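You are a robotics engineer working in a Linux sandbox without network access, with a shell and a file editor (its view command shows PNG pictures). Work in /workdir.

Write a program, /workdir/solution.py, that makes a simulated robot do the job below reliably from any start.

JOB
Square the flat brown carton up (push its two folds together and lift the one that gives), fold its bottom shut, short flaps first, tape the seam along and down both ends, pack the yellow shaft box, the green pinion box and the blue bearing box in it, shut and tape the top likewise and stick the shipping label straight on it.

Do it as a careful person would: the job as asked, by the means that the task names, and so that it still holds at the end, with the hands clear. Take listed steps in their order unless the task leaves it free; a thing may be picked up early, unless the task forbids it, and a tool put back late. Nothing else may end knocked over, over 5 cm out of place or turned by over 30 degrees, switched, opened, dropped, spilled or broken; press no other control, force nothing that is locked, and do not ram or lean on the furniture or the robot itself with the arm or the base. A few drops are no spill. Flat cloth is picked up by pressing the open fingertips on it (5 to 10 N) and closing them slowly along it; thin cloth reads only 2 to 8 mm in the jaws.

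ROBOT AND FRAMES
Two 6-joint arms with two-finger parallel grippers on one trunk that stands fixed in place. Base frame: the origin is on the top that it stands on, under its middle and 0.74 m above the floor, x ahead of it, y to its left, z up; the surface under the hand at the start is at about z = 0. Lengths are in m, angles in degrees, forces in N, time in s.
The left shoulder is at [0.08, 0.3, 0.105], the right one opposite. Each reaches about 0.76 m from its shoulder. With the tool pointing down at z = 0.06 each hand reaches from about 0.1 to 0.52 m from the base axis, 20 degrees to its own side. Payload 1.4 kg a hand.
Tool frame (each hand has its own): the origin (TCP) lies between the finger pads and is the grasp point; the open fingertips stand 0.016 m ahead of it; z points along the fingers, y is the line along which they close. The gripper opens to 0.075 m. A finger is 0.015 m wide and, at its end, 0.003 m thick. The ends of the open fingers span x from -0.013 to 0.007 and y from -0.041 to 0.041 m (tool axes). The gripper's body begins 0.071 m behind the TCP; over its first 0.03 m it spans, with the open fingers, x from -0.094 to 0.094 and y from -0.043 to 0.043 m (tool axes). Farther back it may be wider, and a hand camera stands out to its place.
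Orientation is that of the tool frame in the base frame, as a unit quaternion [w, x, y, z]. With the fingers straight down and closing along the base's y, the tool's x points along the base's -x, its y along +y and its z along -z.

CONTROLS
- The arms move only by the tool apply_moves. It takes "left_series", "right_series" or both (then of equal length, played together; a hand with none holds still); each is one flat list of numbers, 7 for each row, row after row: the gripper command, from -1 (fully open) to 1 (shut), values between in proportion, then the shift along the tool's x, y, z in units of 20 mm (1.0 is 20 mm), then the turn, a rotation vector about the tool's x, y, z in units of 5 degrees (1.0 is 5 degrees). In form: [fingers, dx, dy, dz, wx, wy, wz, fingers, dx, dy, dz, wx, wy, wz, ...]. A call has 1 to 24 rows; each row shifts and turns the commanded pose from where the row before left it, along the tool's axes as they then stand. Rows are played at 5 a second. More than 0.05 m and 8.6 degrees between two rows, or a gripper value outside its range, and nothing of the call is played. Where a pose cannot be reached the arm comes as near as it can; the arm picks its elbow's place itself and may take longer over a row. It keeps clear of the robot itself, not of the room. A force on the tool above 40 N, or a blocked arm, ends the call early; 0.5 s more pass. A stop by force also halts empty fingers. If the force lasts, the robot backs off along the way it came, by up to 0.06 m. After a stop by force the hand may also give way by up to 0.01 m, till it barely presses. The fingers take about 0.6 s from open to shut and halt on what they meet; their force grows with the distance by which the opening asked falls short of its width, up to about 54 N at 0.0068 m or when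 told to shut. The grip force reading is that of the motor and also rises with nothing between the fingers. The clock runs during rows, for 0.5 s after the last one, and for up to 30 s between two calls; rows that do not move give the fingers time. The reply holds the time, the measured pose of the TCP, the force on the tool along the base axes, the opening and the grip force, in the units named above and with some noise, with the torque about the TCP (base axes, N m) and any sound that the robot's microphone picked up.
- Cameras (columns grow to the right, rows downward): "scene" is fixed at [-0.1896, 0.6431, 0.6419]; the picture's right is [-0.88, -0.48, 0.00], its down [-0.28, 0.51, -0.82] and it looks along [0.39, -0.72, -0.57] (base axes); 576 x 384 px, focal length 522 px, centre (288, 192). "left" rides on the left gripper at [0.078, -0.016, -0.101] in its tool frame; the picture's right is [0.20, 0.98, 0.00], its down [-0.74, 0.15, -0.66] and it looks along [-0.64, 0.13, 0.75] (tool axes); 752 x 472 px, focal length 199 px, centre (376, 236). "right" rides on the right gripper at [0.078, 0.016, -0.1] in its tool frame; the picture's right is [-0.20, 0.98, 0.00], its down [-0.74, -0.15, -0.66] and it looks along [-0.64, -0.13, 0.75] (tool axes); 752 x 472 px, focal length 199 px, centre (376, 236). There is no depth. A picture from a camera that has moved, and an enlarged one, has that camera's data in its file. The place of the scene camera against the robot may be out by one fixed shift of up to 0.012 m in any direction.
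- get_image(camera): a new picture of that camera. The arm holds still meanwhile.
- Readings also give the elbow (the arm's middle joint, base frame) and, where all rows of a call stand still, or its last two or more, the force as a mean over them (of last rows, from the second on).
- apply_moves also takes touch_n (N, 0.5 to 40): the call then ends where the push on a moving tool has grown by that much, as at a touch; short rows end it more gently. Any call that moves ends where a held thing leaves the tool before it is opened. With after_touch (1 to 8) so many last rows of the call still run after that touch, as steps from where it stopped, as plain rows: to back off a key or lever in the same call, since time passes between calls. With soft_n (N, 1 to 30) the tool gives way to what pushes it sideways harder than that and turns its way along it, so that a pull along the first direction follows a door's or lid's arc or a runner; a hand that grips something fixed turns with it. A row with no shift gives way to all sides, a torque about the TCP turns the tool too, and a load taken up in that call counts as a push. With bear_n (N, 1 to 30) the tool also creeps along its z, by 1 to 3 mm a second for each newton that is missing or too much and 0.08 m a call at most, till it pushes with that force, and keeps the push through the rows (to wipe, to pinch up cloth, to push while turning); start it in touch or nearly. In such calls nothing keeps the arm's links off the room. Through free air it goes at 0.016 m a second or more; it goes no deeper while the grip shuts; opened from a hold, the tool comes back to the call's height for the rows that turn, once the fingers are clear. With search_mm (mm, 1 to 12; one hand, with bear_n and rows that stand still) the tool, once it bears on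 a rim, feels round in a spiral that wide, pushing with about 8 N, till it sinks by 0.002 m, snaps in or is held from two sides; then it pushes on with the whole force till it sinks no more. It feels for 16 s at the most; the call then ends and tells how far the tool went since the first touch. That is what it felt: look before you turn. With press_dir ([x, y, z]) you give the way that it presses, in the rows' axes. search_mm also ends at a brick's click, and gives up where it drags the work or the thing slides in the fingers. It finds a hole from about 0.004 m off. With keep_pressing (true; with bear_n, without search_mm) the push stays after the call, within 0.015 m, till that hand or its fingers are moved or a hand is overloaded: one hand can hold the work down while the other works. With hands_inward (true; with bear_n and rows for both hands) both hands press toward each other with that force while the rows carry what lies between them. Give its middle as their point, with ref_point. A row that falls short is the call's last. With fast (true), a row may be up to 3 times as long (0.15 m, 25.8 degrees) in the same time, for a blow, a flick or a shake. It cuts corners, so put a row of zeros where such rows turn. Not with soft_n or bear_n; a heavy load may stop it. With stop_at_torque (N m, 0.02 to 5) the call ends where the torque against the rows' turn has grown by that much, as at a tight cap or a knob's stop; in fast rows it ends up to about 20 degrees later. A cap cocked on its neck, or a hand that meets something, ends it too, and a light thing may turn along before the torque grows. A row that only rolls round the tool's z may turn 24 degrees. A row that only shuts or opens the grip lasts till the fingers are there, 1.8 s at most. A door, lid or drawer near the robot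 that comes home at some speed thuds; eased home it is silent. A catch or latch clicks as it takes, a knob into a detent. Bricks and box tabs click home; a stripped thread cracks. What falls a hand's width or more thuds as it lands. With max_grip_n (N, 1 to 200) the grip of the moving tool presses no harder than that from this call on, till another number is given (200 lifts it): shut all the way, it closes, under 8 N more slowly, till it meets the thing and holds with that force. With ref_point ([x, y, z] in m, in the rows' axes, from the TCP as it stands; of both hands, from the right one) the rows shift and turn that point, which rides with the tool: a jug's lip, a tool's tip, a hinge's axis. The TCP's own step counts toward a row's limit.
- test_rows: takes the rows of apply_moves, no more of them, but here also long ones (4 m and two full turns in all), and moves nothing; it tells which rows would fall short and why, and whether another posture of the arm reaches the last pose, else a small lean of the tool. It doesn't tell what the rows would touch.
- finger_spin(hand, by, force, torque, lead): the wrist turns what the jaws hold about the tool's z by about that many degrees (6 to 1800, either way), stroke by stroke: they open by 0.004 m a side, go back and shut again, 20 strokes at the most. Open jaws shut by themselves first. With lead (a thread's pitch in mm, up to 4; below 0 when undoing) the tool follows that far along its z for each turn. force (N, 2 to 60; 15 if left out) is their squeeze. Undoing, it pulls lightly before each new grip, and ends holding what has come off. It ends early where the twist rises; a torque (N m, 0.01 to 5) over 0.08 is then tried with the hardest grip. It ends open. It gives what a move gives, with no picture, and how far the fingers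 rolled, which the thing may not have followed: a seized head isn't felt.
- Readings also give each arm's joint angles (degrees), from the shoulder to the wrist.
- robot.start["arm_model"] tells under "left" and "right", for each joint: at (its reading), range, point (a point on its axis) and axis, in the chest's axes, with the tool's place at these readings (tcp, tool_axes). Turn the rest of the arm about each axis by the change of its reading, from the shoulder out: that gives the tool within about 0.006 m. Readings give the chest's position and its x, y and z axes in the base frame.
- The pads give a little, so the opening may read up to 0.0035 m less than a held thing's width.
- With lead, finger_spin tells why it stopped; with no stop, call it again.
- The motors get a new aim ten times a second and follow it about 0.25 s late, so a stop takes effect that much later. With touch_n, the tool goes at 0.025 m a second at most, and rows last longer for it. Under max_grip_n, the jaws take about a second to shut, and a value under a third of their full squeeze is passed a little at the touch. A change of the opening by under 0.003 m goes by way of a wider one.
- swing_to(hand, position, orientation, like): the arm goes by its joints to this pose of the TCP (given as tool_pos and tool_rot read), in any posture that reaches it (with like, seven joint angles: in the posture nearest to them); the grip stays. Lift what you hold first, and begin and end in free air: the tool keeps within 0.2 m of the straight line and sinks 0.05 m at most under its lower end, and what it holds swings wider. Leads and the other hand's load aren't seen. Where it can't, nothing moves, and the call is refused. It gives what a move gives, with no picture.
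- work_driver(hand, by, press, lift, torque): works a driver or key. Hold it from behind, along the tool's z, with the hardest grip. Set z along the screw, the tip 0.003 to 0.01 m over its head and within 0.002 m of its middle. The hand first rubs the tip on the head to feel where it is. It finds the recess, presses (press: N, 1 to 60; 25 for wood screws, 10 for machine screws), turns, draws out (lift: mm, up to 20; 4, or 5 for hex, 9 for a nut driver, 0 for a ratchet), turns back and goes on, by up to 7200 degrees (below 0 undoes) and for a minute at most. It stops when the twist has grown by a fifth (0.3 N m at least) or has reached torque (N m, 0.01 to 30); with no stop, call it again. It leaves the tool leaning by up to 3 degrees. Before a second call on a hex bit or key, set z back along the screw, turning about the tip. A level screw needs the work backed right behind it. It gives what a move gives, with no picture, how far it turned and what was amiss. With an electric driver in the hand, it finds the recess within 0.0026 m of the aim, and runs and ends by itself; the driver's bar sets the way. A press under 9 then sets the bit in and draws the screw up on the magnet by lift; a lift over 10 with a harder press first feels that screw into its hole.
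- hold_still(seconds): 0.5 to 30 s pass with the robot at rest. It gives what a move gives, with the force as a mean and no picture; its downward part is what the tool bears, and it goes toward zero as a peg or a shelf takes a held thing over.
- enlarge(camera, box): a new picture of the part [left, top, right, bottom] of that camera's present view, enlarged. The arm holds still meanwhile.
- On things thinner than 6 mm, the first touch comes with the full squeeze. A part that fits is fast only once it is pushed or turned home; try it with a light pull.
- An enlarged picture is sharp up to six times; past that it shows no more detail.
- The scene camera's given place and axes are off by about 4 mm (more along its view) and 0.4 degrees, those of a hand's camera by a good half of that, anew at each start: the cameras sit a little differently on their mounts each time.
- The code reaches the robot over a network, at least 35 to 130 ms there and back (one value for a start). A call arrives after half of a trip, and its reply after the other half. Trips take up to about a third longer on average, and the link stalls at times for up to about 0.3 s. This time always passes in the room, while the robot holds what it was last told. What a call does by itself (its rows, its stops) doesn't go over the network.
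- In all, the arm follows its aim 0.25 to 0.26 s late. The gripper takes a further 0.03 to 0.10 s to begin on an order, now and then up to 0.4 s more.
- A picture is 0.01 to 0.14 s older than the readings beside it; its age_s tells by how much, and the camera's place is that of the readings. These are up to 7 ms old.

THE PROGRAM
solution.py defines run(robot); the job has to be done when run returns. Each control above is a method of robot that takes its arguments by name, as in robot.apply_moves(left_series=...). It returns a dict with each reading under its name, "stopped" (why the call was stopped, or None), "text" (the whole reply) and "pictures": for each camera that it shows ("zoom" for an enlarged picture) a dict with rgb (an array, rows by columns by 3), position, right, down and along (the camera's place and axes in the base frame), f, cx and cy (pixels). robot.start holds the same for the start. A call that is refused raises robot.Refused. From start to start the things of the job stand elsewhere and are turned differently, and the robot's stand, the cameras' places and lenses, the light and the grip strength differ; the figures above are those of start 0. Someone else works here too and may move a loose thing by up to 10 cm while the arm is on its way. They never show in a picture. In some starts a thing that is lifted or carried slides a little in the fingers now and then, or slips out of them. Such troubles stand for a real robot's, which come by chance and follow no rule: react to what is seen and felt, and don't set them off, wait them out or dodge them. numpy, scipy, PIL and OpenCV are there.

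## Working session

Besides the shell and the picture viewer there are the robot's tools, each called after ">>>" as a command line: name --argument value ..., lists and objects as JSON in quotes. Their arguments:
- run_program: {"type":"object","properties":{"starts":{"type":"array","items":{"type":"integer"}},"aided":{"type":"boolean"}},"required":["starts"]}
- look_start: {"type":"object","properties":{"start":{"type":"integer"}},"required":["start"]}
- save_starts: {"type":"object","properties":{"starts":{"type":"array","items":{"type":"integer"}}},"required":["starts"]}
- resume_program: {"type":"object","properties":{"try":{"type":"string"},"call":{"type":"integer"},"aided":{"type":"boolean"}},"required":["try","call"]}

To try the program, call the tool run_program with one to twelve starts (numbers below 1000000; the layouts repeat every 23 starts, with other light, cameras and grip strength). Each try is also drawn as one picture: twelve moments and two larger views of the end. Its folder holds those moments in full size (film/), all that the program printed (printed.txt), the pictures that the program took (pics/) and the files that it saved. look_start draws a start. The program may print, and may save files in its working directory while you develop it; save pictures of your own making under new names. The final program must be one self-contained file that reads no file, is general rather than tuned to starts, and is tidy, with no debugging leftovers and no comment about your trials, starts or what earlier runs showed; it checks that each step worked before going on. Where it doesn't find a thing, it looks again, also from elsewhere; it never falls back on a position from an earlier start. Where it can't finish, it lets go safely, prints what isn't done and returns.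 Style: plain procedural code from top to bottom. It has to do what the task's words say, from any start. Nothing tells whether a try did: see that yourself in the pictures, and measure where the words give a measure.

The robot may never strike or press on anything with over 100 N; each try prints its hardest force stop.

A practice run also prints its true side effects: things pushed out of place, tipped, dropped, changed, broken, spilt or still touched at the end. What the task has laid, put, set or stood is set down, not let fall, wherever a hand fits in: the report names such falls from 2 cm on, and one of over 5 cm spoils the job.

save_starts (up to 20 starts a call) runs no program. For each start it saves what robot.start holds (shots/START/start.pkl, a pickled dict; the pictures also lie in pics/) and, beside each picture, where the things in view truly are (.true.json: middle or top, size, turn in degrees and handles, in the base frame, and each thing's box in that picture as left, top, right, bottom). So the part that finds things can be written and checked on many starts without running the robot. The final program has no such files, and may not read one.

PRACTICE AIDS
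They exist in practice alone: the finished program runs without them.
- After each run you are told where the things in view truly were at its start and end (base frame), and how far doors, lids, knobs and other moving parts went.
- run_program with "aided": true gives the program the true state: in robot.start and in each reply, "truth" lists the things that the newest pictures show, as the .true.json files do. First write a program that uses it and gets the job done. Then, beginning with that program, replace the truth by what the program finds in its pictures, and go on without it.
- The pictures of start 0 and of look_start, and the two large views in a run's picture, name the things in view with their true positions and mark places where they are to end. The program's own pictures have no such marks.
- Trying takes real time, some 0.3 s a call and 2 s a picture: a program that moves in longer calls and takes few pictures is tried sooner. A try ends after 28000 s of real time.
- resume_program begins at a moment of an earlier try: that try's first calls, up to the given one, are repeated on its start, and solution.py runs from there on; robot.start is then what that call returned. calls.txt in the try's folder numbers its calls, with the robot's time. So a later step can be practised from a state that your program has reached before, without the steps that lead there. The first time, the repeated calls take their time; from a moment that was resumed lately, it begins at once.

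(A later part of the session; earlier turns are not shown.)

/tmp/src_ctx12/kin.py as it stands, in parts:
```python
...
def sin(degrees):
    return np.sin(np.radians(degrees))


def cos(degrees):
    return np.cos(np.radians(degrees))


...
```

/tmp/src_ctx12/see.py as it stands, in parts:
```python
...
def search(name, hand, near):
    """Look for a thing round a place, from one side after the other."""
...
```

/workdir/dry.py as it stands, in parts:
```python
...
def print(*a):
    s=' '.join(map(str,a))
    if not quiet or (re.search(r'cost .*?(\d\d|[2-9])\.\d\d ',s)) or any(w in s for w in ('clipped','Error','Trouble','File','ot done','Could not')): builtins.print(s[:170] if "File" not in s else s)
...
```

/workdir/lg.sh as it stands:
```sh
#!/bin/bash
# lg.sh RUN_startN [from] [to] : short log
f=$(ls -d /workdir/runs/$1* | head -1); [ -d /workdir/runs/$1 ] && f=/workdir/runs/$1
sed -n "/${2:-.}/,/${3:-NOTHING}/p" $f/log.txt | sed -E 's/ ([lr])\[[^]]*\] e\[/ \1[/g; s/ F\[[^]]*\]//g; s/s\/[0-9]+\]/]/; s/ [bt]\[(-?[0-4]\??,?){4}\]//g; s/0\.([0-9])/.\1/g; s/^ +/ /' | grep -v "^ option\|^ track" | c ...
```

```bash
cd /workdir && cat src/tape.py src/shapes.py
```

```text
# ---------------------------------------------------------------- taping

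def seam_frame():
    """In the middle of the carton's upper face, x along the seam and away from the robot."""
    K = CARTON["K"]
    return flat_pose(K[0, 3], K[1, 3], wrap(bearing(K[:3, 0]), 180), K[2, 3] + (HEIGHT + CARD) / 2)


def gun_hold(hand):
    """How to hold the gun where it lies and where it is to lie: from straight above, or leaning as far as the reach asks for."""
    holds = GUN_HOLD @ pose(R=rot(Y, -np.arange(0, 41, 4)))
    margins = [inverse(hand, G @ holds)[1] for G in (PLACE[GUN], STATE.get("gun rest", PLACE[GUN]))]
    return holds[np.argmax(np.minimum(np.min(margins, 0), 14))]


def gun_lifted(hand, T):
    """Two poses on the way up from the table; far out, the hand has to come nearer as it rises."""
    inward = (arm_base(hand) - T[:3, 3]) * (1, 1, 0)
    nearer = np.clip(np.linalg.norm(inward) - 0.3, 0, 0.07)
    return shifted(T, np.outer((0.025, 0.09), Z) + np.outer((nearer / 7, nearer), unit(inward)))


def roll_colours(hand):
    """What the hand's camera shows on each square millimetre of the held gun's roll."""
    x, y = np.mgrid[-ROLL:ROLL:0.001, -ROLL:ROLL:0.001]
    picture = take(hand)
    picture["robot"][:] = False
    side = at(tool(hand) @ inv(STATE["gun hold"]), ROLL_MIDDLE + np.stack([x, y, 0 * x + 0.025], -1))
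    return sampled(picture, side)["colours"] * (np.hypot(x, y) < ROLL - 0.006)


def gun_stayed(hand):
    """Make sure that the red hub shows as it did when the gun was taken; if not, the gun has slid and is laid down."""
    before, now = STATE["roll"], roll_colours(hand)
    changed = cv2.erode(np.uint8((before | now) & (RED | ORANGE) == RED | ORANGE), np.ones((2, 2))).sum()
    print("   hub", changed, np.count_nonzero(before & RED), np.count_nonzero(now & RED), np.count_nonzero(now & ORANGE))  # DBG
    if changed > 200:
        put_gun_down(hand)
        raise Slipped("the tape gun has slid in the fingers")


def take_gun(hand):
    GRIP[hand] = 0.075
    for _ in range(3):
        travel(hand, raised(hand, PLACE[GUN] @ gun_hold(hand), 0.07))
        if still_there(GUN, hand):
            break
    STATE["gun hold"] = gun_hold(hand)
    STATE.setdefault("gun home", PLACE[GUN])
    STATE.setdefault("gun rest", PLACE[GUN])
    T = PLACE[GUN] @ STATE["gun hold"]
    GRIP[hand] = 0.06
    go(hand, [raised(hand, T, 0.06), shifted(T, 0.025 * Z), T], 0.08)
    jaws(hand, 0.0, max_grip_n=200)
    if abs(opening(hand) - 0.022) > 0.006:
        raise Slipped("the tape gun is not in the fingers")
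    carrying(hand, carried(inv(STATE["gun hold"]), GUN_BALLS), 3.9)
    STATE["roll"] = roll_colours(hand)
    del WORLD[GUN]
    go(hand, gun_lifted(hand, T), 0.08)


def put_gun_down(hand):
    T = STATE["gun rest"] @ STATE["gun hold"]
    low, high = gun_lifted(hand, T)
    travel(hand, high)
    go(hand, [low, shifted(T, 0.006 * Z)], 0.08)
    carrying(hand)
    go(hand, T, 0.02)
    jaws(hand, 0.06)
    go(hand, [shifted(T, 0.025 * Z), raised(hand, T, 0.07)])
    put(GUN, STATE["gun rest"])
    still_there(GUN, hand)
    if gap(PLACE[GUN] @ STATE["gun hold"], T)[0] > 0.035:
        raise Slipped("the tape gun does not lie where it should")
    del STATE["gun rest"]


def gun_frame(S, x, z, lean):
    return S @ pose((x, 0, z), rot(Y, -lean) @ np.column_stack([-X, Z, Y]))


def gun_pose(S, x, z, lean, ahead=0.0, up=0.0):
    """The command that brings the roller to a place in the seam's plane and lets it press ahead and upward."""
    T = gun_frame(S, x, z, lean) @ STATE["gun hold"]
    return pressing(TAPER, T, (at(S, (x, 0, z)), S[:3, :3] @ (ahead, 0, up)))


# The roller's way: place along the seam, height over it, the handle's slope, and the push ahead and upward.
# It rounds the far edge with little force, for there the soft arm would let it run away.
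OUT = LENGTH / 2 + CARD + ROLLER
ONTO_THE_END = [(-OUT - 0.025, -0.024, 76, 0, 0), (-OUT, -0.024, 76, 1, 0), (-OUT, -0.024, 76, 5, 0)]
UP_THE_END = [(-OUT, -0.048, 76, 5.5, 0), (-OUT, -0.025, 76, 5.5, 0), (-OUT, -0.002, 76, 5.5, 0)]
OVER_THE_EDGE = [(-OUT, height, 76, 4.4, 0) for height in np.arange(0.007, 0.05, 0.007)]
ONTO_THE_SEAM = [(-OUT + 0.026, ROLLER, 76, 0.5, -1), (-OUT + 0.026, ROLLER, 76, 0.7, -5), (-0.09, ROLLER, 77, 0.7, -6.5)]
ALONG_THE_SEAM = [(-0.06, ROLLER, 77, 0.5, -6.5), (0, ROLLER, 68, 0.5, -6.5), (0.06, ROLLER, 54, 0.5, -6.5)]
ROUND_THE_EDGE = [(0.118, ROLLER, 40, 0.3, -6), (OUT - ROLLER, ROLLER, 35, 0, -2.5), (OUT + 0.008, 0.004, 32, 0, -1), (OUT + 0.006, -0.01, 28, 0, -0.5)]
DOWN_THE_END = [(OUT, -0.013, 25, -6.5, -0.5), (OUT, -0.055, 27, -6.5, -0.5)]
CUT_OFF = [(OUT, -0.05, slope, -4, 0) for slope in (45, 53, 60, 66)]


def swept(S, way):
    """The balls that the arm with the gun fills on a way."""
    poses = np.array([gun_pose(S, *step[:3]) for step in way])
    return arm_balls(TAPER, inverse(TAPER, poses)[0], gripper_balls(TAPER)).reshape(-1, 4)


def roller():
    return (inv(seam_frame()) @ tool(TAPER) @ inv(STATE["gun hold"]))[:3, 3]


def holding(T, ahead=1.0):
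    """The command with which the free hand holds the carton down against the roller's push.

    An arm that is told to be more than 0.1 m from where it is counts as blocked."""
    told = pressing(HOLDER, T, (at(T, TIP), -(16 if abs(ahead) >= 1 else 12) * Z - 0.3 * ahead * seam_frame()[:3, 0]))
    return blend(T, told, min(1, 0.093 / gap(T, told)[0]))


def roll(way, held):
    """Lead the gun along a way, steering it back to the seam, while the other hand keeps pressing. Returns what was heard."""
    steer, heard = STATE["steer"], ""
    for step in way:
        for _ in range(2):
            stopped = move({TAPER: gun_pose(seam_frame() @ pose(steer), *step), HOLDER: holding(held, step[3])}, 0.05, 22)
            heard += STATE["reply"].get("heard", "")
            gunlog(step)  # DBG
            if not stopped:
                break
        _, aside, height = roller()
        if step[0] < 0.1 and (abs(aside) > 0.028 or height < step[1] - 0.025):
            go(TAPER, tool(TAPER), 0.08)
            raise Trouble("the roller has run off the seam")
        steer[1] = np.clip(steer[1] - 0.5 * aside, -0.012, 0.012)
    return heard


def stick(way, held):
    """Roll from a way's first place to its last. If no tape is heard coming off, the seam must lie to one side."""
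    for aside in (0, -0.011, 0.022, -0.033):
        set_carton(K=shifted(CARTON["K"], aside * seam_frame()[:3, 1]))
        if aside: print("   stop: aside", aside)  # DBG
        roll(way[:1], held)
        if "rip" in roll(way[1:], held):
            return
    go(TAPER, tool(TAPER), 0.08)
    raise Trouble("the tape does not take")


def hold_down(spots, towards, rolls, width, way):
    """Press the free hand's fingers on the carton, where the gun will pass them by. Returns the pose that touches.

    Open fingers come from higher up, astride the seam, and take both long flaps down with them."""
    hand, S, astride = HOLDER, seam_frame(), width > 0.05
    k, toward, tilt, roll = grid(range(len(spots)), towards, np.arange(10, 61, 5), rolls)
    options = S @ touching(np.array(spots)[k], pointing(toward, tilt, roll), -Z, width)
    blocks = [carton_at(**{upper_end(): [90] * 4})] * 2
    high, low = best_option(hand, np.stack([shifted(options, (0.065 if astride else 0.03) * Z), options], 1), width, blocks,
                            [swept(S, way) + (0, 0, 0, 0.018)] * 2, tilt / 150)
    GRIP[hand] = width
    travel(hand, high)
    if astride:
        carton_stayed()
    go(hand, [low, holding(low)], 0.06)
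    set_carton(**{upper_end(): [90] * 4})
    sh("hold", [hand])  # DBG
    return low


def bring_gun():
    carton_stayed()
    travel(TAPER, gun_pose(seam_frame(), -OUT - 0.04, 0, 76))
    gun_stayed(TAPER)


def lay_tape():
    """Up the near end, along the seam and down the far end. Where the roller meets the card tells how to correct its way."""
    steer = STATE["steer"] = np.zeros(3)
    held = hold_down([(0.088, 0, 0)], np.arange(-35, 36, 5), 0, 0.075, UP_THE_END + ONTO_THE_SEAM)
    stick(ONTO_THE_END, held)
    steer[0] = np.clip(roller()[0] + OUT - 0.004, -0.015, 0.018)
    stick(UP_THE_END, held)
    steer[0] = np.clip(roller()[0] + OUT - 0.004, steer[0], steer[0] + 0.006)
    for step in OVER_THE_EDGE:
        if roller()[0] - steer[0] < 0.013 - OUT:
            roll([step], held)
    stick(ONTO_THE_SEAM, held)
    go(HOLDER, [held, shifted(held, 0.03 * Z)], 0.08)
    held = hold_down([(x, -0.063, 0) for x in (-0.03, 0, 0.03)], np.arange(50, 131, 10), (-90, 0, 90), 0.01, ONTO_THE_SEAM + ALONG_THE_SEAM + ROUND_THE_EDGE + DOWN_THE_END)
    roll(ALONG_THE_SEAM, held)
    steer[2] = top = np.clip(roller()[2] - ROLLER, -0.008, 0.015)
    for _ in range(3):
        roll(ROUND_THE_EDGE, held)
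        steer[2] -= np.clip(roller()[2] - top - ROUND_THE_EDGE[-1][1], 0, 0.008)
        roll(DOWN_THE_END[:1], held)
        if roller()[2] < top + 0.004:
            break
        steer[2] -= 0.005
    stick(DOWN_THE_END, held)
    for step in CUT_OFF:
        if "snap" in roll([step], held):
            break
    roll([(OUT + 0.05, -0.06, step[2], 0, 0), (OUT + 0.05, 0.03, 58, 0, 0)], held)
    go(HOLDER, [held, shifted(held, 0.03 * Z)], 0.08)


def with_gun(hand, *actions):
    """Take the gun, do some things with it and put it down; take it up again whenever it slips out on the way."""
    STATE["gun hand"] = hand
    for action in (*actions, lambda: put_gun_down(hand)):
        for tries_left in (3, 2, 1, 0):
            try:
                if not WEIGHT[hand]:
                    take_gun(hand)
                action()
                break
            except Slipped:
                lost(GUN, hand)
                if not tries_left or action is lay_tape:
                    raise


def is_taped(tails):
    """Whether tape shows all along the seam and so far down both ends. Taped card is richer in colour."""
    S, end = seam_frame(), LENGTH / 2 + CARD
    along, across = np.arange(-end - tails, end + tails, 0.002), np.linspace(-0.07, 0.07, 71)
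    below = np.maximum(np.abs(along) - end, 0)
    track = np.column_stack([np.clip(along, -end, end), 0 * along, -below])
    outward = np.where(below[:, None] > 0, np.outer(np.sign(along), X), Z)
    pictures = [look(TAPER, at(S, (0.22, 0.12, 0.06)), at(S, (0.1, 0, -0.03))),
                look(HOLDER, at(S, (-0.25, -0.12, 0.12)), at(S, (-0.1, 0, -0.03)))]
    taped = np.zeros(len(track), bool)
    for picture in pictures + overview():
        strip = sampled(picture, at(S, track[:, None] + np.outer(across, Y)))
        richness = np.log((strip["rgb"][..., 0] + 1.0) / (strip["rgb"][..., 2] + 1.0))
        plain = np.median(richness[:, np.abs(across) > 0.045], 1)
        sides = [np.median(richness[:, np.abs(across - y) < 0.005], 1) for y in (-0.007, 0.007)]
        in_view = np.sum(outward * unit(at(inv(S), picture["pose"][:3, 3]) - track), 1) > 0.3
        taped |= in_view & (plain > 0.2) & (np.minimum(*sides) > plain + 0.2)
    print("   tape", "".join("#" if t else "." for t in taped[::2]))  # DBG
    return np.convolve(taped, np.ones(5), "valid").all()


def taping_pose():
    """The carton in the work place, swung round the holding arm so far that the gun's handle will clear what stands beyond it."""
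    def room(swing):
        S = swing @ flat_pose(*WORK[:2], SEAM_HEADING, HEIGHT)
        return min(0.03, off_blocks(carried(gun_frame(S, *DOWN_THE_END[-1][:3]), GUN_BALLS), things("carton", GUN, *BOXES)))

    swings = pose(arm_base(HOLDER), rot(Z, range(8))) @ pose(-arm_base(HOLDER))
    return max(swings, key=room) @ level_pose(SEAM_HEADING)


def tape_seam():
    """Lay a strip along the seam, and another one if that has left a gap."""
    for tails in (0.056, 0.038, 0.038):
        bring(taping_pose())
        with_gun(TAPER, bring_gun, lay_tape)
        mark("tape laid")  # DBG
        see_carton()
        if is_taped(tails):
            return
    raise Trouble("the tape does not cover the seam")


def fold_shut():
    """Short flaps first, then the long ones, which stay half up until they are taped."""
    for _ in range(5):
        flaps = CARTON[upper_end()]
        if min(flaps[0::2]) < 70 and max(flaps[1::2]) < 40:
            bring(level_pose(SEAM_HEADING if upper_end() == "top" else 90))
            crease_short_flaps()
        elif min(flaps[1::2]) < 40:
            bring(level_pose(SEAM_HEADING) if upper_end() == "top" else taping_pose())
            crease_long_flaps()
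        else:
            return
        see_carton()
        mark("flaps")  # DBG
    raise Trouble("the flaps do not stay down")


# ---------------------------------------------------------------- shapes: balls for the robot, blocks for the rest

TIP = np.array([-0.003, 0.0, 0.016])
MAST = np.array([(-0.26 * z, 0, z, 0.055 if z < 0.1 else 0.03) for z in np.arange(0.02, 0.7, 0.04)])


def string_of(a, b, radius, count):
    points = np.linspace(a, b, count, axis=-2)
    return np.concatenate([points, np.full_like(points[..., :1], radius)], -1)


def finger_balls(width):
    """Balls (x, y, z, radius) that fill the fingers, in the tool's frame."""
    balls = []
    for z, back in ((0.013, -0.010), (0.003, -0.016), (-0.009, -0.024), (-0.022, -0.032), (-0.037, -0.045), (-0.056, -0.084)):
        radius = 0.0015 + 0.15 * (0.016 - z)
        front = 0.005 - radius
        for y in (width / 2 + radius, -width / 2 - radius):
            balls.append(string_of((front, y, z), (back, y, z), radius, 2 + int((front - back) / 0.022)))
    return np.vstack(balls)


def palm_balls(hand):
    """Balls that fill the gripper's body and its camera, in the tool's frame."""
    camera = np.array([0.086, -0.017 * SIDE[hand], -0.11])
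    parts = [string_of((-0.044, 0, -0.11), (-0.044, 0, -0.175), 0.032, 3),
             string_of((0, 0, -0.122), camera, 0.008, 6)[:-1], [(*camera, 0.014)]]
    return np.vstack(parts + [string_of((x, -0.032, -0.08), (x, 0.032, -0.08), 0.016, 3) for x in (-0.076, -0.044, -0.012)])


def arm_balls(hand, q, gripper):
    """The given balls of the gripper followed by the arm's, in the base frame."""
    T, (shoulder, elbow, wrist, centre) = forward(hand, q)
    across = heading(np.asarray(q, float)[..., 0] + 90)
    outward = np.cross(centre - wrist, across) / WRIST
    up = np.cross(unit(wrist - elbow), across)
    points = gripper[:, :3] @ np.swapaxes(T[..., :3, :3], -1, -2) + T[..., None, :3, 3]
    return np.concatenate([np.concatenate([points, np.broadcast_to(gripper[:, 3:], points[..., :1].shape)], -1),
                           string_of(centre + 0.035 * outward, centre + 0.066 * outward, 0.034, 2),
                           string_of(wrist, (wrist + centre) / 2 + 0.015 * outward, 0.043, 2),
                           string_of(elbow + 0.045 * up + 0.22 * (wrist - elbow), wrist, 0.036, 6),
                           string_of(elbow, elbow, 0.05, 1), string_of(elbow, shoulder, 0.038, 7)], -2)


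def foot_balls(hand):
    return string_of(arm_base(hand), arm_base(hand) - 0.07 * Z, 0.045, 2)


def block(T, size):
    return T, np.asarray(size, float) / 2


def foot_plate(hand):
    return block(pose(arm_base(hand) * (1, 1, 0)), (0.072, 0.2, 0.12))


def off_blocks(balls, blocks):
    """The least distance between a set of balls (or each of many sets) and some blocks."""
    least = np.full(balls.shape[:-2], 1.0)
    for T, half in blocks:
        beyond = np.abs((balls[..., :3] - T[:3, 3]) @ T[:3, :3]) - half
        x, y, z = beyond[..., 0], beyond[..., 1], beyond[..., 2]
        outside = np.sqrt(np.maximum(x, 0) ** 2 + np.maximum(y, 0) ** 2 + np.maximum(z, 0) ** 2)
        least = np.minimum(least, np.min(outside + np.minimum(np.maximum(np.maximum(x, y), z), 0) - balls[..., 3], -1))
    return least


def off_balls(balls, others):
    squares = (np.sum(balls[..., :3] ** 2, -1)[..., :, None] + np.sum(others[..., :3] ** 2, -1)[..., None, :]
               - 2 * balls[..., :3] @ np.swapaxes(others[..., :3], -1, -2))
    return np.min(np.sqrt(np.maximum(squares, 0)) - balls[..., :, None, 3] - others[..., None, :, 3], (-1, -2))


def off_table(balls):
    return np.min(balls[..., 2] - balls[..., 3], -1)


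# ---------------------------------------------------------------- the carton
# Its frame lies in its middle: x along the long walls, z from the bottom to the top. Walls and flaps are
# numbered round z, beginning with the short wall at +x. A flap is open at 0 degrees and shut at 90.

LENGTH, WIDTH, HEIGHT, CARD, FLAP = 0.24, 0.17, 0.102, 0.004, 0.086


def carton_walls(corner):
    """For each wall its frame (x outward, z toward the top), length and height, at a corner angle (90 is square)."""
    slant = heading(-corner) * WIDTH / 2
    walls = []
    for k, (middle, outward) in enumerate(((X * LENGTH / 2, 90 - corner), (-slant, 90), (-X * LENGTH / 2, 270 - corner), (slant, 270))):
        T = pose(middle + heading(outward) * CARD / 2, rot(Z, outward))
        walls.append((T, LENGTH, HEIGHT) if k % 2 else (T, WIDTH, HEIGHT - 2 * CARD))
    return walls


def carton_blocks(K, corner=90.0, bottom=(0, 0, 0, 0), top=(0, 0, 0, 0)):
    """The four walls, the four bottom flaps and the four top flaps."""
    walls = carton_walls(corner)
    blocks = [block(K @ T, (CARD, length, height)) for T, length, height in walls]
    for end, angles in ((-1, bottom), (1, top)):
        for (T, length, height), angle in zip(walls, angles):
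            hinge = K @ T @ pose(end * height / 2 * Z, rot(Y, -end * angle))
            blocks.append(block(hinge @ pose(end * FLAP / 2 * Z), (CARD, length - 0.006, FLAP)))
    return blocks


# ---------------------------------------------------------------- the tape gun
# Its frame lies in the roller's middle: x along the handle toward the roller, z up as it lies on the table.

ROLLER, ROLL, HUB, GUN_LEVEL = 0.012, 0.053, 0.036, 0.029
ROLL_MIDDLE, HANDLE_ROOT, HANDLE_END = np.array([[-0.1025, 0.0595, 0], [-0.1615, 0.0335, 0], [-0.295, 0.0335, 0]])
GUN_HOLD = pose((-0.1795, 0.0335, -0.007), frame(-Z, -Y))
GUN_BALLS = np.vstack([string_of(-0.017 * Z, 0.017 * Z, ROLLER, 3), string_of(HANDLE_ROOT, HANDLE_END + 0.015 * X, 0.018, 5),
                       string_of((-0.03, 0.018, 0), (-0.05, 0.035, 0), 0.024, 2),
                       [(*(ROLL_MIDDLE + 0.028 * heading(a)), 0.03) for a in range(0, 360, 60)]])


def carried(T, balls):
    return np.column_stack([at(T, balls[:, :3]), balls[:, 3]])


# ---------------------------------------------------------------- the leaflet
# It leans back over a foot plate. Its frame lies in the plate's middle, x toward its back.

LEAFLET_FOOT, LEAFLET_LEAN = np.array([0.193, 0.42, 0.004]), 30


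def leaflet_blocks(T):
    return [block(T @ pose((-0.02, 0, 0.133), rot(Y, LEAFLET_LEAN)), (0.004, 0.42, 0.305)), block(T, LEAFLET_FOOT)]
```

```bash
cd /workdir && grep -n "^BOXES" -A2 src/*.py && python3 - <<'P'
import glob,re,numpy as np
for d in sorted(glob.glob('runs/07[13]_*')):
    t=open(d+'/log.txt').read()
    sets={}
    for m in re.finditer(r"set (\w+) \w+ box \[([^\]]*)\] \{'centre': \[([^\]]*)\]",t):
        sets[m[1]]=(np.array(m[2].split(),float),np.array(m[3].split(','),float))
    a=t[t.index(': pack the boxes'):]
    m=re.search(r"K\[([^\]]*)\] yaw(-?\d+)",a)
    K=np.array(m[1].split(),float); y=np.radians((int(m[2])+90)%180-90)
    R=np.array([[np.cos(y),np.sin(y)],[-np.sin(y),np.cos(y)]])
    print(d,*[f"{n[0]} {(1000*R@(v[1]-K)[:2]).round()} d{(1000*R@(v[1]-v[0])[:2]).round()}" for n,v in sets.items()])
P
```

```text
src/aid.py:2:BOXES = {"yellow shaft box": (0.165, 0.036, 0.034), "green pinion box": (0.054, 0.054, 0.03), "blue bearing box": (0.052, 0.052, 0.02)}
src/aid.py-3-PLACE = {}
src/aid.py-4-def put(name, T, size):
--
src/see.py:5:BOXES = {"yellow shaft box": (0.165, 0.036, 0.034), "green pinion box": (0.054, 0.054, 0.03), "blue bearing box": (0.052, 0.052, 0.02)}
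src/see.py-6-GUN, LABEL, LEAFLET = "tape gun", "shipping label", "leaflet"
src/see.py-7-LABEL_SIZE, FEEDER_HEIGHT = np.array([0.1, 0.076, 0.0]), 0.075      # the label's x points on to its feeder
runs/071_start27 y [30. 45.] d[-11.  -6.] g [ 72. -32.] d[-18.  -6.] b [ 10. -31.] d[-14.  -5.]
runs/071_start28 y [38. 47.] d[-3.  3.] g [ 82. -35.] d[-7. -1.] b [ 22. -31.] d[-1.  1.]
runs/071_start39 y [37. 45.] d[-1. -0.] g [ 76. -41.] d[-9. -9.] b [ 10. -36.] d[-8. -7.]
runs/071_start46 y [36. 47.] d[-4.  2.] g [ 86. -34.] d[-4. -2.] b [ 20. -28.] d[-3.  3.]
runs/071_start48 y [35. 44.] d[-6. -1.] g [ 84. -37.] d[-6. -5.] b [ 21. -31.] d[-2. -1.]
runs/071_start58 y [33. 47.] d[-3.  4.] g [ 87. -32.] d[-0. -1.] b [ 14. -29.] d[-7.  4.]
runs/073_start69 y [26. 49.] d[-16.   4.] g [ 83. -35.] d[-7. -4.] b [ 16. -30.] d[-8. -1.]
runs/073_start70 y [37. 46.] d[4. 5.] g [ 84. -34.] d[0. 1.] b [ 22. -32.] d[7. 2.]
runs/073_start71 y [35. 46.] d[-1. -0.] g [ 88. -35.] d[ 2. -5.] b [ 22. -30.] d[ 3. -0.]
runs/073_start72 y [37. 43.] d[2. 1.] g [ 88. -38.] d[ 5. -4.] b [ 18. -36.] d[ 2. -2.]
runs/073_start73 y [34. 44.] d[-7. -0.] g [ 74. -38.] d[-15.  -5.] b [  9. -36.] d[-13.  -4.]
runs/073_start75 y [25. 49.] d[-8.  4.] g [ 81. -30.] d[-4. -0.] b [ 20. -27.] d[2. 6.]
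runs/073_start77 y [32. 43.] d[-4. -0.] g [ 86. -39.] d[ 1. -6.] b [ 18. -37.] d[ 0. -4.]
runs/073_start81 y [36. 49.] d[-0.  6.] g [ 88. -32.] d[3. 1.] b [ 13. -28.] d[-5.  5.]
runs/073_start82 y [34. 41.] d[-4. -2.] g [ 82. -42.] d[-4. -8.] b [  9. -40.] d[-10.  -8.]
runs/073_start86 y [32. 42.] d[-3. -2.] g [ 68. -40.] d[-18.  -8.] b [ 19. -29.] d[0. 3.]
runs/073_start88 y [33. 44.] d[-3.  0.] g [ 82. -38.] d[-2. -4.] b [ 18. -34.] d[ 1. -3.]
runs/073_start91 y [36. 42.] d[-1. -0.] g [ 86. -41.] d[-1. -7.] b [ 16. -39.] d[-4. -6.]
```

```bash
cd /workdir && cat tl.sh; ./tl.sh 073_start88 1 | head -70; W=150 ./lg.sh 073_start88 "." "find the things" | head -30
```

```text
#!/bin/bash
# tl.sh RUN_startN k : the k-th tape pass
./lg.sh $1 | awk -v k=$2 '/\] hold:/{if(!on){n++; on=1}} /tape laid|trouble/{on=0} on&&n==k' | grep "^#\|hold:\|stop" | sed -E 's/^#[0-9]+ d//; s/ err//; s/-0/0/g; s/rip, rip/rip/; s/ \| K.* b\[/ b[/; s/stopped in row [0-9]+ //; s/; the comm.*//' | tr '\n' ';'; echo
[354] hold: r[26 45 75] 18d b[90,90,90,90];[3 5 -2] a77[-4 4 -5] K[-1 -2] -1 ;[4 2 -3] a77[-5 4 -4] K[-1 -2] -1 ;[7 3 -4] a78[-7 4 -3] K[-1 -2] -1 rip;[12 1 -3] a78[-6 4 -3] K[3 -7] 1 rip;[15 5 -9] a79[-7 5 -3] K[7 -7] 1 ;[16 2 -10] a79[-6 5 -3] K[7 -7] 1 ; stop: aside -.011;[17 -1 -1] a78[-6 4 -3] K[8 3] 2 rip;[17 0 -9] a79[-6 4 -4] K[9 3] 2 rip;[18 1 -9] a79[-6 4 -4] K[9 3] 2 rip;[18 -2 -7] a78[-6 5 -3] K[9 3] 2 ;[36 -4 0] a80[-6 5 -3] K[9 3] 2 ;[17 -3 2] a78[-4 4 -3] K[9 3] 2 ;[16 0 0] a77[-2 4 -1] K[9 3] 2 rip;[10 1 -1] a78[-5 5 0] K[9 3] 2 rip; stop: out of reach, approached as far as the arm can: row 1 (row 1: the arm would meet the other arm; short by .015 m and 3.0 deg;[378] hold: r[2 29 60] 14d w.0081 b[90,90,90,90];[10 0 0] a78[-4 4 -1] K[-18 -20] -12 rip;[7 2 -1] a68[-6 4 0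] K[-18 -20] -12 ;[6 1 -2] a54[-6 3 1] K[-18 -20] -12 snap;[19 -4 -20] a43[-4 4 0] K[-18 -20] -12 ;[14 -1 -12] a37[-6 2 0] K[-18 -20] -13 ;[9 -3 -4] a33[-6 3 -1] K[-18 -20] -12 ;[9 -1 0] a29[-7 3 0] K[-18 -20] -13 ;[-4 4 2] a24[-2 5 0] K[-18 -20] -12 ;[-4 4 1] a24[-2 5 1] K[-18 -20] -12 ;[-5 0 6] a25[-2 4 0] K[-18 -20] -12 ; stop: aside -.011;[-7 2 -2] a23[-2 4 -1] K[-18 -9] -12 ;[-8 1 8] a24[-2 4 0] K[-18 -9] -12 ; stop: aside .022;[-3 -3 -5] a23[-2 4 -1] K[-18 -31] -12 ;[-3 -3 6] a25[-2 4 0] K[-18 -31] -12 ; stop: aside -.033;[-8 8 0] a23[-2 4 0] K[-18 2] -12 ;[-11 2 7] a24[-2 4 0] K[-18 2] -12 ;
 calibration 6014 .78 [ .1  .1  .1  2.7 -.8  .2] [-.2  .2  .1  .3  .4 -.8]
== call 68: calibrated
 marks ahead 0
 edge .416 0 .055
 saw tape gun 22 [.251 .442] .78 err [1 3] -.0
 saw shipping label 22 [.073 .269] .24 err [ -19 -231] 3.0
 saw shipping label 22 [.092 .502] .90 err [0 2] .0
 saw yellow shaft box 22 [ .193 -.238] .86 err [-2  2] -.1
 saw green pinion box 22 [ .31 -.3 ] .88 err [-2  0] -.5
 saw blue bearing box 22 [ .249 -.079] .73 err [-3  1] -1.5
 carton .95 c2 err [-4  2  0] [0 0 0] c.0
 slots [np.float64(.58), np.float64(.03)]
== call 70: find the things
 pick yellow shaft box 22 .33
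 saw yellow shaft box right [ .192 -.24 ] .77 err [-3  0] .8
[103] low: r[1 -2 1] 0d w.0348 | K[.235 .19 .007] yaw90 up-y~0 c2
 set yellow shaft box [ .255 -.38   .017] {'centre': [.257, -.381, .017], 'yaw': .0, 'tilt': 0}
 pick green pinion box 57 .25
 saw green pinion box right [ .31 -.3 ] .78 err [-2  0] -.2
[116] low: r[1 1 1] 0d w.0525 | K[.235 .19 .007] yaw90 up-y~0 c2
 set green pinion box [ .287 -.308  .015] {'centre': [.289, -.308, .015], 'yaw': .0, 'tilt': 0}
 pick blue bearing box 67 .19
 saw blue bearing box right [ .249 -.079] .63 err [-3  1] -.6
[131] low: r[0 -2 1] 0d w.0516 | K[.235 .19 .007] yaw90 up-y~0 c2
 set blue bearing box [ .36  -.308  .01 ] {'centre': [.363, -.309, .01], 'yaw': -9.0, 'tilt': 0}
== call 106: make room
 pair 1742 700 cost -.10 -.02 room .167
 touch [.0001 .0001] True
 touch [.0004 .0005] True
[150] dragged: l[0 6 6] 2d r[3 21 13] 5d | K[.254 .119 .007] yaw90 up-y~0 c2
```

```bash
cd /workdir && cat src/motion.py
```

```text
# ---------------------------------------------------------------- moving

STATE = {}
AIM, TOLD, GRIP = {}, {}, {}        # for each hand: the pose wanted, the pose told to the motors, the opening
LOAD, WEIGHT = {}, {}               # for each hand: balls that fill what it holds, and its weight
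HOME, EYE = {}, {}                  # for each hand: its pose as read at the start, and its camera's pose on it
WORLD = {}                          # for each thing: the blocks to keep clear of
STIFFNESS = np.array([80.0, 80.0, 80.0, 10.0, 10.0, 10.0])     # of the joints, N m per radian


class Slipped(Trouble):
    """A held thing left the fingers."""


class NoRoom(Trouble):
    """No posture of the arm will do."""


def note(reply):
    STATE["reply"], STATE["still"] = reply, False
    return reply


def pause(seconds):
    note(STATE["robot"].hold_still(seconds=seconds))
    STATE["still"] = True


def reading(hand, reply):
    w, x, y, z = reply[hand + "_tool_rot"]
    return pose(reply[hand + "_tool_pos"], Rotation.from_quat([x, y, z, w]).as_matrix())


def tool(hand):
    return as_true(hand, reading(hand, STATE["reply"]))


def opening(hand):
    return STATE["reply"][hand + "_width"]


def force(hand):
    reply = STATE["reply"]
    return np.array(reply.get(hand + "_mean force", reply[hand + "_ft_force"]))


def lag(hand, point=TIP):
    """How far a point of the tool is from where it was told to be."""
    return at(tool(hand), point) - at(AIM[hand], point)


def carrying(hand, balls=np.zeros((0, 4)), weight=0.0):
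    LOAD[hand], WEIGHT[hand] = balls, weight


def connect(robot):
    STATE["robot"] = robot
    note(robot.start)
    for hand in SIDE:
        carrying(hand)
        set_aim(hand, tool(hand))
        GRIP[hand], HOME[hand] = 0.075, reading(hand, robot.start)
        if hand not in robot.start["pictures"]: continue  # DBG
        EYE[hand] = inv(HOME[hand]) @ given_pose(robot.start["pictures"][hand])


def placing(point, R, local=TIP):
    """The tool pose with axes R that brings a point of the tool to a place."""
    return pose(point - R @ np.asarray(local, float), R)


def reachable(hand, T):
    """The pose itself, or the one that the joints' limits allow in its stead."""
    q, margin = inverse(hand, T)
    if margin >= 0.5:
        return T
    print("clipped", hand, T[:3, 3].round(3), q.round(0), round(margin, 1))  # DBG
    if margin < -15:
        raise Trouble(f"the {hand} arm does not reach")
    low, high = joint_limits(hand)
    low[2] = 24
    return forward(hand, np.clip(q, low + 0.6, high - 0.6))[0]


def pressing(hand, T, *loads):
    """The command that makes the soft arm stand at T while it exerts forces, each given with its point."""
    q = inverse(hand, T)[0]
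    _, (shoulder, elbow, wrist, centre) = forward(hand, q)
    across = heading(q[0] + 90)
    axes = np.array([Z, across, across, across, unit(np.cross(centre - wrist, across)), -T[:3, 2]])
    points = np.array([arm_base(hand), shoulder, elbow, wrist, centre, centre])
    torque = sum(np.cross(axes, point - points) @ push for point, push in loads)
    low, high = joint_limits(hand)
    return forward(hand, np.clip(q + np.degrees(torque / STIFFNESS), low + 1, high - 1))[0]


def with_load(hand, T, sign=1):
    """The command that makes up for the weight of what the hand holds (or, with -1, the outcome of a command)."""
    return pressing(hand, T, (at(T, LOAD[hand][:, :3].mean(0)), sign * WEIGHT[hand] * Z)) if WEIGHT[hand] else T


def command(hand, T):
    return as_read(hand, with_load(hand, T))


def set_aim(hand, T):
    AIM[hand], TOLD[hand] = T, command(hand, T)


def aim_after_stop(hand, path, why):
    """Where the hand is now told to be, after a call was ended early."""
    number, here = re.search(r"row (\d+)", why), tool(hand)
    k = min(int(number.group(1)) if number else len(path), len(path) - 1)
    along = [blend(path[i - 1], path[i], s) for i in range(max(1, k - 2), k + 1) for s in np.linspace(0, 1, 21)]
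    if "out of reach" in why:
        return here if min(gap(T, here)[0] for T in along[-21:]) < 0.015 else along[-11]
    nearest = min(along, key=lambda T: np.hypot(*(np.array(gap(T, here)) * (1, 0.001))))
    if "row's line" in why:
        return nearest
    # Told to stay where it was, a loaded hand has sunk since then, unless it rests on something.
    sunk = [blend(here, with_load(hand, here), s) for s in np.linspace(0, 1, 11)]
    return with_load(hand, min(sunk, key=lambda T: min(gap(T, U)[0] for U in along[::4])), -1)


def row(hand, before, after):
    step = inv(before) @ after
    return [float(v) for v in (1 - GRIP[hand] / 0.0375, *(step[:3, 3] / 0.02), *(np.degrees(rotvec(step[:3, :3])) / 5))]


def play(tracks, **options):
    """Play equally long lists of poses, one pose a row. Returns why it stopped early, or None."""
    if any(WEIGHT[hand] for hand in tracks):
        options["fast"] = True      # In plain rows, an arm that sags under the gun may count as blocked.
    count = len(next(iter(tracks.values())))
    size = int(np.ceil(count / np.ceil(count / 24)))
    for first in range(0, count, size):
        series, paths = {}, {}
        for hand, poses in tracks.items():
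            paths[hand] = [AIM[hand]] + [reachable(hand, T) for T in poses[first:first + size]]
            rows = []
            for T in paths[hand][1:]:
                T = command(hand, T)
                stride = np.max(np.array(gap(TOLD[hand], T)) / (0.049, 8.5)) / (3 if options.get("fast") else 1)
                T = blend(TOLD[hand], T, 1 / stride) if stride > 1 else T
                rows += row(hand, TOLD[hand], T)
                TOLD[hand] = T
            series[hand + "_series"], AIM[hand] = rows, paths[hand][-1]
        reply = note(STATE["robot"].apply_moves(**series, **options))
        why = reply["stopped"] or "".join(re.findall(r"out of reach.*", reply["text"])[:1])
        for hand in SIDE:
            if why and (hand in paths or "now the measured one" in why):
                set_aim(hand, aim_after_stop(hand, paths.get(hand, [AIM[hand]] * 2), why))
        if why:
            if "as was asked" not in why: print("   stop:", why)  # DBG
            if "left the tool" in why:
                raise Slipped("it slipped out of the fingers")
            return why
    return None


def move(goals, speed=0.15, turn=35.0, **options):
    """Take one or both hands along straight lines through their poses, in step with each other."""
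    goals = {hand: np.reshape(poses, (-1, 4, 4)) for hand, poses in goals.items()}
    tracks = {hand: [AIM[hand]] for hand in goals}
    for k in range(len(next(iter(goals.values())))):
        gaps = np.array([gap(tracks[hand][-1], goals[hand][k]) for hand in goals])
        rows = max(1, int(np.ceil(5 * np.max(gaps / (speed, turn)) - 0.01)))
        for hand in goals:
            begin = tracks[hand][-1]
            tracks[hand] += [blend(begin, goals[hand][k], (i + 1) / rows) for i in range(rows)]
    return play({hand: poses[1:] for hand, poses in tracks.items()}, **options)


def go(hand, goals, speed=0.15, turn=35.0, **options):
    return move({hand: goals}, speed, turn, **options)


def nudge(hand, shift, speed=0.15, **options):
    return go(hand, shifted(AIM[hand], shift), speed, **options)


def feel(hand, T, way, before=0.012, beyond=0.018):
    """Bring the hand along a way on to what it should just touch at T; returns the shift at which it did."""
    go(hand, shifted(T, -before * way))
    depths = [-1.0]
    for _ in range(6):
        stopped = go(hand, shifted(T, beyond * way), 0.025, touch_n=5)
        depths.append((at(tool(hand), TIP) - at(T, TIP)) @ way)
        if not stopped or depths[-1] - depths[-2] < 0.002:
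            break
    print("   touch", np.round(depths[1:], 4), bool(stopped))  # DBG
    return depths[-1] * way


def jaws(hand, width, **options):
    GRIP[hand] = width
    play({hand: [AIM[hand]]}, **options)
    return opening(hand)


# ---------------------------------------------------------------- finding a way through free air

JOINT_WEIGHT = np.array([1.0, 1.0, 1.0, 0.8, 0.8, 0.6])


def gripper_balls(hand):
    return np.vstack([finger_balls(max(GRIP[hand], opening(hand))), palm_balls(hand), LOAD[hand]])


def body_now(hand):
    return arm_balls(hand, inverse(hand, tool(hand))[0], gripper_balls(hand))


def things(*but):
    return [b for name, blocks in WORLD.items() if name not in but for b in blocks]


def off_itself(hand, balls):
    """The gripper's distance from its own upper arm and foot, and the whole arm's from the mast."""
    return np.minimum.reduce([off_balls(balls[..., :-18, :], balls[..., -7:, :]), off_balls(balls[..., :-14, :], foot_balls(hand)),
                              off_blocks(balls[..., :-14, :], [foot_plate(hand)]) + 0.008, off_balls(balls, MAST)]) - 0.01


def joint_line(a, b, step):
    return np.linspace(a, b, 2 + int(np.linalg.norm((b - a) * JOINT_WEIGHT) / step))


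def plan(hand, target, berth, wanted=0.025):
    """Joint angles that lead to a target and keep clear of everything, as far as the two ends themselves do."""
    gripper, blocks, other = gripper_balls(hand), things(), body_now(OTHER[hand]) + (0, 0, 0, berth)
    ends = np.array([inverse(hand, AIM[hand])[0], target])

    def room(q):
        balls = arm_balls(hand, q, gripper)
        return np.stack([off_blocks(balls[:, :-3], blocks), off_table(balls), off_balls(balls, other), off_itself(hand, balls)], -1)

    def free(q):
        away = np.linalg.norm((q[:, None] - ends) * JOINT_WEIGHT, axis=-1)
        needed = np.minimum(wanted, np.min(at_ends - 0.004 + 0.0007 * away[..., None], 1))
        back, margin = inverse(hand, forward(hand, q)[0])
        return np.all(room(q) >= needed, -1) & (np.abs(back - q).max(-1) < 1) & (margin > np.minimum(1, away.min(1) - 3))

    at_ends = room(ends)
    random, (low, high) = np.random.default_rng(0), joint_limits(hand)
    for count, spread in ((0, 0), (100, 15), (200, 30), (400, 55)):
        samples = ends[0] + random.random((count, 1)) * (ends[1] - ends[0]) + random.normal(0, spread, (count, 6))
        lifted = [inverse(hand, shifted(T, d))[0] for T in forward(hand, ends)[0] for d in (0.05 * Z, 0.12 * Z, -0.05 * T[:3, 2])]
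        samples = np.clip(np.vstack([samples, lifted]), low + 3, high - 3)
        nodes = np.vstack([ends, samples[free(samples)]])
        cost = np.linalg.norm((nodes[:, None] - nodes) * JOINT_WEIGHT, axis=-1) + 8
        tried = set()
        for _ in range(30 + 2 * count):
            before = dijkstra(cost, indices=1, return_predecessors=True)[1]
            if before[0] < 0:
                break
            path = [0]
            while path[-1] != 1:
                path.append(before[path[-1]])
            for a, b in zip(path, path[1:]):
                if (a, b) not in tried and not free(joint_line(nodes[a], nodes[b], 3.0)).all():
                    cost[a, b] = cost[b, a] = 0
                    break
                tried.add((a, b))
            else:
                return nodes[path]
    if wanted > 0.01:
        return plan(hand, target, berth / 2, 0.008)
    raise Trouble(f"the {hand} arm finds no free way")


def allowed(hand, poses):
    """Whether the robot would take the hand through some poses; it keeps a wide berth round the arm's foot."""
    there = forward(hand, np.linspace(*inverse(hand, [AIM[hand], poses[0]])[0], 10))[0]
    told = [TOLD[hand]] + [as_read(hand, T) for T in (*there[1:], *poses[1:])]
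    rows = [v for A, B in zip(told, told[1:]) for v in row(hand, A, B)]
    return not re.search(r"row (9|\d\d)", STATE["robot"].test_rows(**{hand + "_series": rows})["text"])


def settle(hand):
    """In free air a light hand is where it was told to be; if it seems not to be, the reckoning has strayed."""
    distance, angle = gap(tool(hand), AIM[hand])
    if distance < 0.011 and angle < 2.4:
        return False
    print(f"   settle {hand} {distance:.3f} {angle:.1f}")  # DBG
    set_aim(hand, tool(hand))
    return True


def travel(hand, goal):
    """Move a hand through free air to a pose or to joint angles; gently if it holds something."""
    target = inverse(hand, reachable(hand, goal))[0] if np.shape(goal) == (4, 4) else np.asarray(goal, float)
    loaded = len(LOAD[hand]) > 0
    stride = (0.026, 5.5) if WEIGHT[hand] else (0.04, 7.6) if loaded else (0.06, 13.0)
    strayed = False
    for berth in (0.0, 0.02, 0.05):
        strayed = settle(hand) or strayed
        corners = plan(hand, target, berth)
        poses = []
        for a, b in zip(corners, corners[1:]):
            fine = forward(hand, np.linspace(a, b, 11))[0]
            steps = np.array([gap(A, B) for A, B in zip(fine, fine[1:])]) / stride
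            rows = int(np.ceil(max(10 * steps.max(), np.abs(b - a).max() / 14, 0.1)))
            poses += list(forward(hand, np.linspace(a, b, rows + 1)[1:])[0])
        if not play({hand: poses}, fast=not loaded):
            if strayed and settle(hand):
                go(hand, poses[-1])
            return
        strayed = True
    raise Trouble(f"the {hand} arm met something on its way")


def raised(hand, T, height):
    """A pose so much higher, with the fingers leaning outward as far as the reach asks for."""
    across = heading(bearing(T[:3, 3] - arm_base(hand)) - 90)
    lean, yaw = grid(np.arange(0, 61, 2), np.arange(-40, 41, 5))
    options = pose(T[:3, 3] + height * Z, rot(across, lean) @ rot(Z, yaw) @ T[:3, :3])
    return options[np.argmax(np.minimum(inverse(hand, options)[1], 7) - (lean + 3 * np.abs(yaw)) / 100)]


def mirrored(hand, q):
    """A posture of the left arm, or its like for the right one."""
    return np.multiply(q, (SIDE[hand], 1, 1, 1, SIDE[hand], SIDE[hand]))


def rest_pose(hand):
    """High beside the work place, with the camera looking at it."""
    return mirrored(hand, (20, -25, 75, 80, -50, -100))


def draw_back():
    """Take the empty hands off whatever they may press on."""
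    for hand in SIDE:
        if not len(LOAD[hand]) and off_blocks(body_now(hand)[:-14], things() + [block(pose(), (3, 3, 0))]) < 0.02:
            set_aim(hand, tool(hand))
            go(hand, raised(hand, AIM[hand] @ pose(-0.025 * Z), 0.02), 0.08)


# ---------------------------------------------------------------- choosing how to hold the hand

def touching(point, R, push, width):
    """The tool poses with axes R at which the fingers, coming along push, just touch at a point."""
    balls = finger_balls(width)[:8]
    way = np.einsum("...ji,...j->...i", R, np.broadcast_to(push, R.shape[:-1]))
    ahead = np.max(way @ balls[:, :3].T + balls[:, 3], -1) - way @ TIP
    return placing(point - ahead[..., None] * push, R)


def awkwardness(hand, options, width, blocks=None, others=None, but=("carton",)):
    """For each option (a row of poses) how near it comes to joint limits and to things.

    For each pose there may be blocks that only the fingers are to touch, and the other arm's balls."""
    gripper = np.vstack([finger_balls(width), palm_balls(hand)])
    may_touch = np.maximum(0, 0.028 - 0.25 * (TIP[2] - gripper[:, 2]))
    q, margin = inverse(hand, options)
    margin = np.minimum.reduce([margin, 82 - np.abs(q[..., 4]), 170 - q[..., 2]])
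    margin = np.where(np.abs(np.diff(q, axis=1)).max((1, 2), initial=0) > 75, -90, margin.min(1))
    cost = 100 - margin
    best = np.argsort(-margin)[:600]
    best = best[margin[best] > 0]
    room = np.ones(len(best))
    for k in range(options.shape[1] if len(best) else 0):
        balls = arm_balls(hand, q[best, k], gripper)
        itself = off_itself(hand, balls)
        room = np.minimum.reduce([room, np.where(itself < 0.002, -1, itself), off_blocks(balls[:, :-3], things(*but)) - 0.002])
        balls[:, :len(gripper), 3] -= may_touch
        room = np.minimum.reduce([room, off_blocks(balls[:, :-3], blocks[k] if blocks else []), off_table(balls)])
        if others is not None:
            room = np.minimum(room, off_balls(balls, others[k]))
    cost[best] = np.exp(-margin[best] / 9) + np.exp(-np.maximum(room, -0.03) / 0.009)
    STATE["why"] = margin, dict(zip(best, room))  # DBG
    return cost


def best_option(hand, options, width, blocks=None, others=None, extra=0.0, but=("carton",)):
    cost = awkwardness(hand, options, width, blocks, others, but) + extra
    k = np.argmin(cost)
    print(f"   option {hand} {k} cost {cost[k]:.2f} margin {STATE['why'][0][k]:.0f} room {STATE['why'][1].get(k, 0):.3f}")  # DBG
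    if cost[k] > 6:
        raise NoRoom(f"the {hand} hand has no room")
    return options[k]


def best_track(hand, options, width, extra):
    """For each waypoint which of its optional poses to take, so that the joints move little in between."""
    cost = extra + np.array([awkwardness(hand, poses[:, None], width) for poses in options])
    q = inverse(hand, options)[0]
    total, before = cost[0], []
    for k in range(1, len(options)):
        steps = total[:, None] + np.sum(((q[k - 1, :, None, 3:] - q[k, None, :, 3:]) / 70) ** 2, -1)
        before.append(np.argmin(steps, 0))
        total = np.min(steps, 0) + cost[k]
    picks = [np.argmin(total)]
    for links in reversed(before):
        picks.insert(0, links[picks[0]])
    print(f"   track {hand}", np.array(picks), cost[range(len(picks)), picks].round(1))  # DBG
    if cost[range(len(picks)), picks].max() > 6:
        raise NoRoom(f"the {hand} hand has no room")
    return picks


def best_pair(options, width, blocks, extra, but=("carton",)):
    """One option for each hand, so that the two also keep clear of each other."""
    costs, picks, bodies = {}, {}, {}
    for hand in SIDE:
        cost = awkwardness(hand, options[hand], width, blocks, but=but) + extra[hand]
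        order = np.argsort(cost)[:400]
        picks[hand] = np.concatenate([order[:12], order[12:60:4], order[60::16]])
        costs[hand] = cost[picks[hand]]
        gripper = np.vstack([finger_balls(width)[::2], palm_balls(hand)])
        bodies[hand] = arm_balls(hand, inverse(hand, options[hand][picks[hand]])[0], gripper)[..., :-10, :]
    room = np.array([off_balls(body, bodies["right"]).min(-1) for body in bodies["left"]])
    total = costs["left"][:, None] + costs["right"] + np.exp(-np.maximum(room - 0.008, -0.03) / 0.009)
    i, j = np.unravel_index(np.argmin(total), total.shape)
    print(f"   pair {picks['left'][i]} {picks['right'][j]} cost {costs['left'][i]:.2f} {costs['right'][j]:.2f} room {room[i, j]:.3f}")  # DBG
    if total[i, j] > 8:
        raise NoRoom("the hands have no room")
    return {"left": options["left"][picks["left"][i]], "right": options["right"][picks["right"][j]]}
```

```bash
cd /workdir && grep -n -B6 -A12 "TEXT 372" runs/073_start88/log.txt | cut -c1-330; ./tl.sh 073_start88 3
```

```text
94-#236 d[18 1 -9] a79 err[-6 4 -4] K[9 3] 2 rip
95-#237 d[18 -2 -7] a78 err[-6 5 -3] K[9 3] 2 
96-#238 d[36 -4 0] a80 err[-6 5 -3] K[9 3] 2 
97-#239 d[17 -3 2] a78 err[-4 4 -3] K[9 3] 2 
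98-#240 d[16 -0 0] a77 err[-2 4 -1] K[9 3] 2 rip
99-#241 d[10 1 -1] a78 err[-5 5 -0] K[9 3] 2 rip
100:   TEXT 372 right hand out of reach, approached as far as the arm can: row 1 (row 1: the arm would meet the other arm; short by 0.015 m and 3.0 degrees)
101-   stop: out of reach, approached as far as the arm can: row 1 (row 1: the arm would meet the other arm; short by 0.015 m and 3.0 degrees)
102-   option right 651 cost 0.42 margin 28 room 0.027
103-   settle right 0.077 15.5
104-   settle right 0.039 13.5
105-[378s/627] hold: r[0.306 -0.039 0.189] e[2 29 60] 14d F[0 -1 19] w0.0081 | K[0.247 -0.022 0.136] yaw17 up-z~0 c88 b[90,90,90,90] t[-0,0,1?,0?]
106-#246 d[10 -0 -0] a78 err[-4 4 -1] K[-18 -20] -12 rip
107-#247 d[7 2 -1] a68 err[-6 4 -0] K[-18 -20] -12 
108-#248 d[6 1 -2] a54 err[-6 3 1] K[-18 -20] -12 snap
109-#249 d[19 -4 -20] a43 err[-4 4 -0] K[-18 -20] -12 
110-#250 d[14 -1 -12] a37 err[-6 2 0] K[-18 -20] -13 
111-#251 d[9 -3 -4] a33 err[-6 3 -1] K[-18 -20] -12 
112-#252 d[9 -1 -0] a29 err[-7 3 -0] K[-18 -20] -13 
[800] hold: r[40 45 60] 17d b[90,90,90,90?] t[91,82,90,90];[1 5 1] a77[-3 2 -6] K[10 14] 7 ;[10 2 -2] a78[-4 3 -6] K[10 14] 7 ;[17 3 -3] a79[-6 2 -4] K[10 14] 7 rip;[19 -5 8] a77[-7 3 -4] K[10 14] 7 rip;[18 1 -1] a77[-6 3 -5] K[10 14] 7 rip;[19 2 -3] a77[-7 3 -4] K[10 14] 7 rip;[26 -4 5] a78[-7 3 -5] K[10 14] 7 ;[29 0 0] a78[-6 3 -5] K[10 14] 7 ;[4 3 3] a75[-6 3 -4] K[10 14] 7 ;[2 4 0] a75[-6 3 -2] K[10 14] 7 ;[-16 5 0] a74[-7 3 -2] K[10 14] 7 ; stop: aside -.011;[2 -1 1] a75[-5 3 -4] K[10 25] 7 ;[2 0 -1] a75[-6 2 -3] K[10 25] 7 ;[-18 1 -1] a74[-6 3 -2] K[10 25] 7 ; stop: aside .022;[4 -7 3] a75[-6 3 -4] K[10 3] 7 ;[2 -1 1] a75[-6 2 -3] K[10 3] 7 ;[-16 2 1] a74[-7 2 -2] K[10 3] 7 ; stop: aside -.033;[3 2 -2] a75[-7 3 -4] K[10 36] 7 ;[1 3 -4] a75[-6 3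 -2] K[10 36] 7 ;[-18 3 -5] a74[-7 2 -2] K[10 36] 7 ;
```

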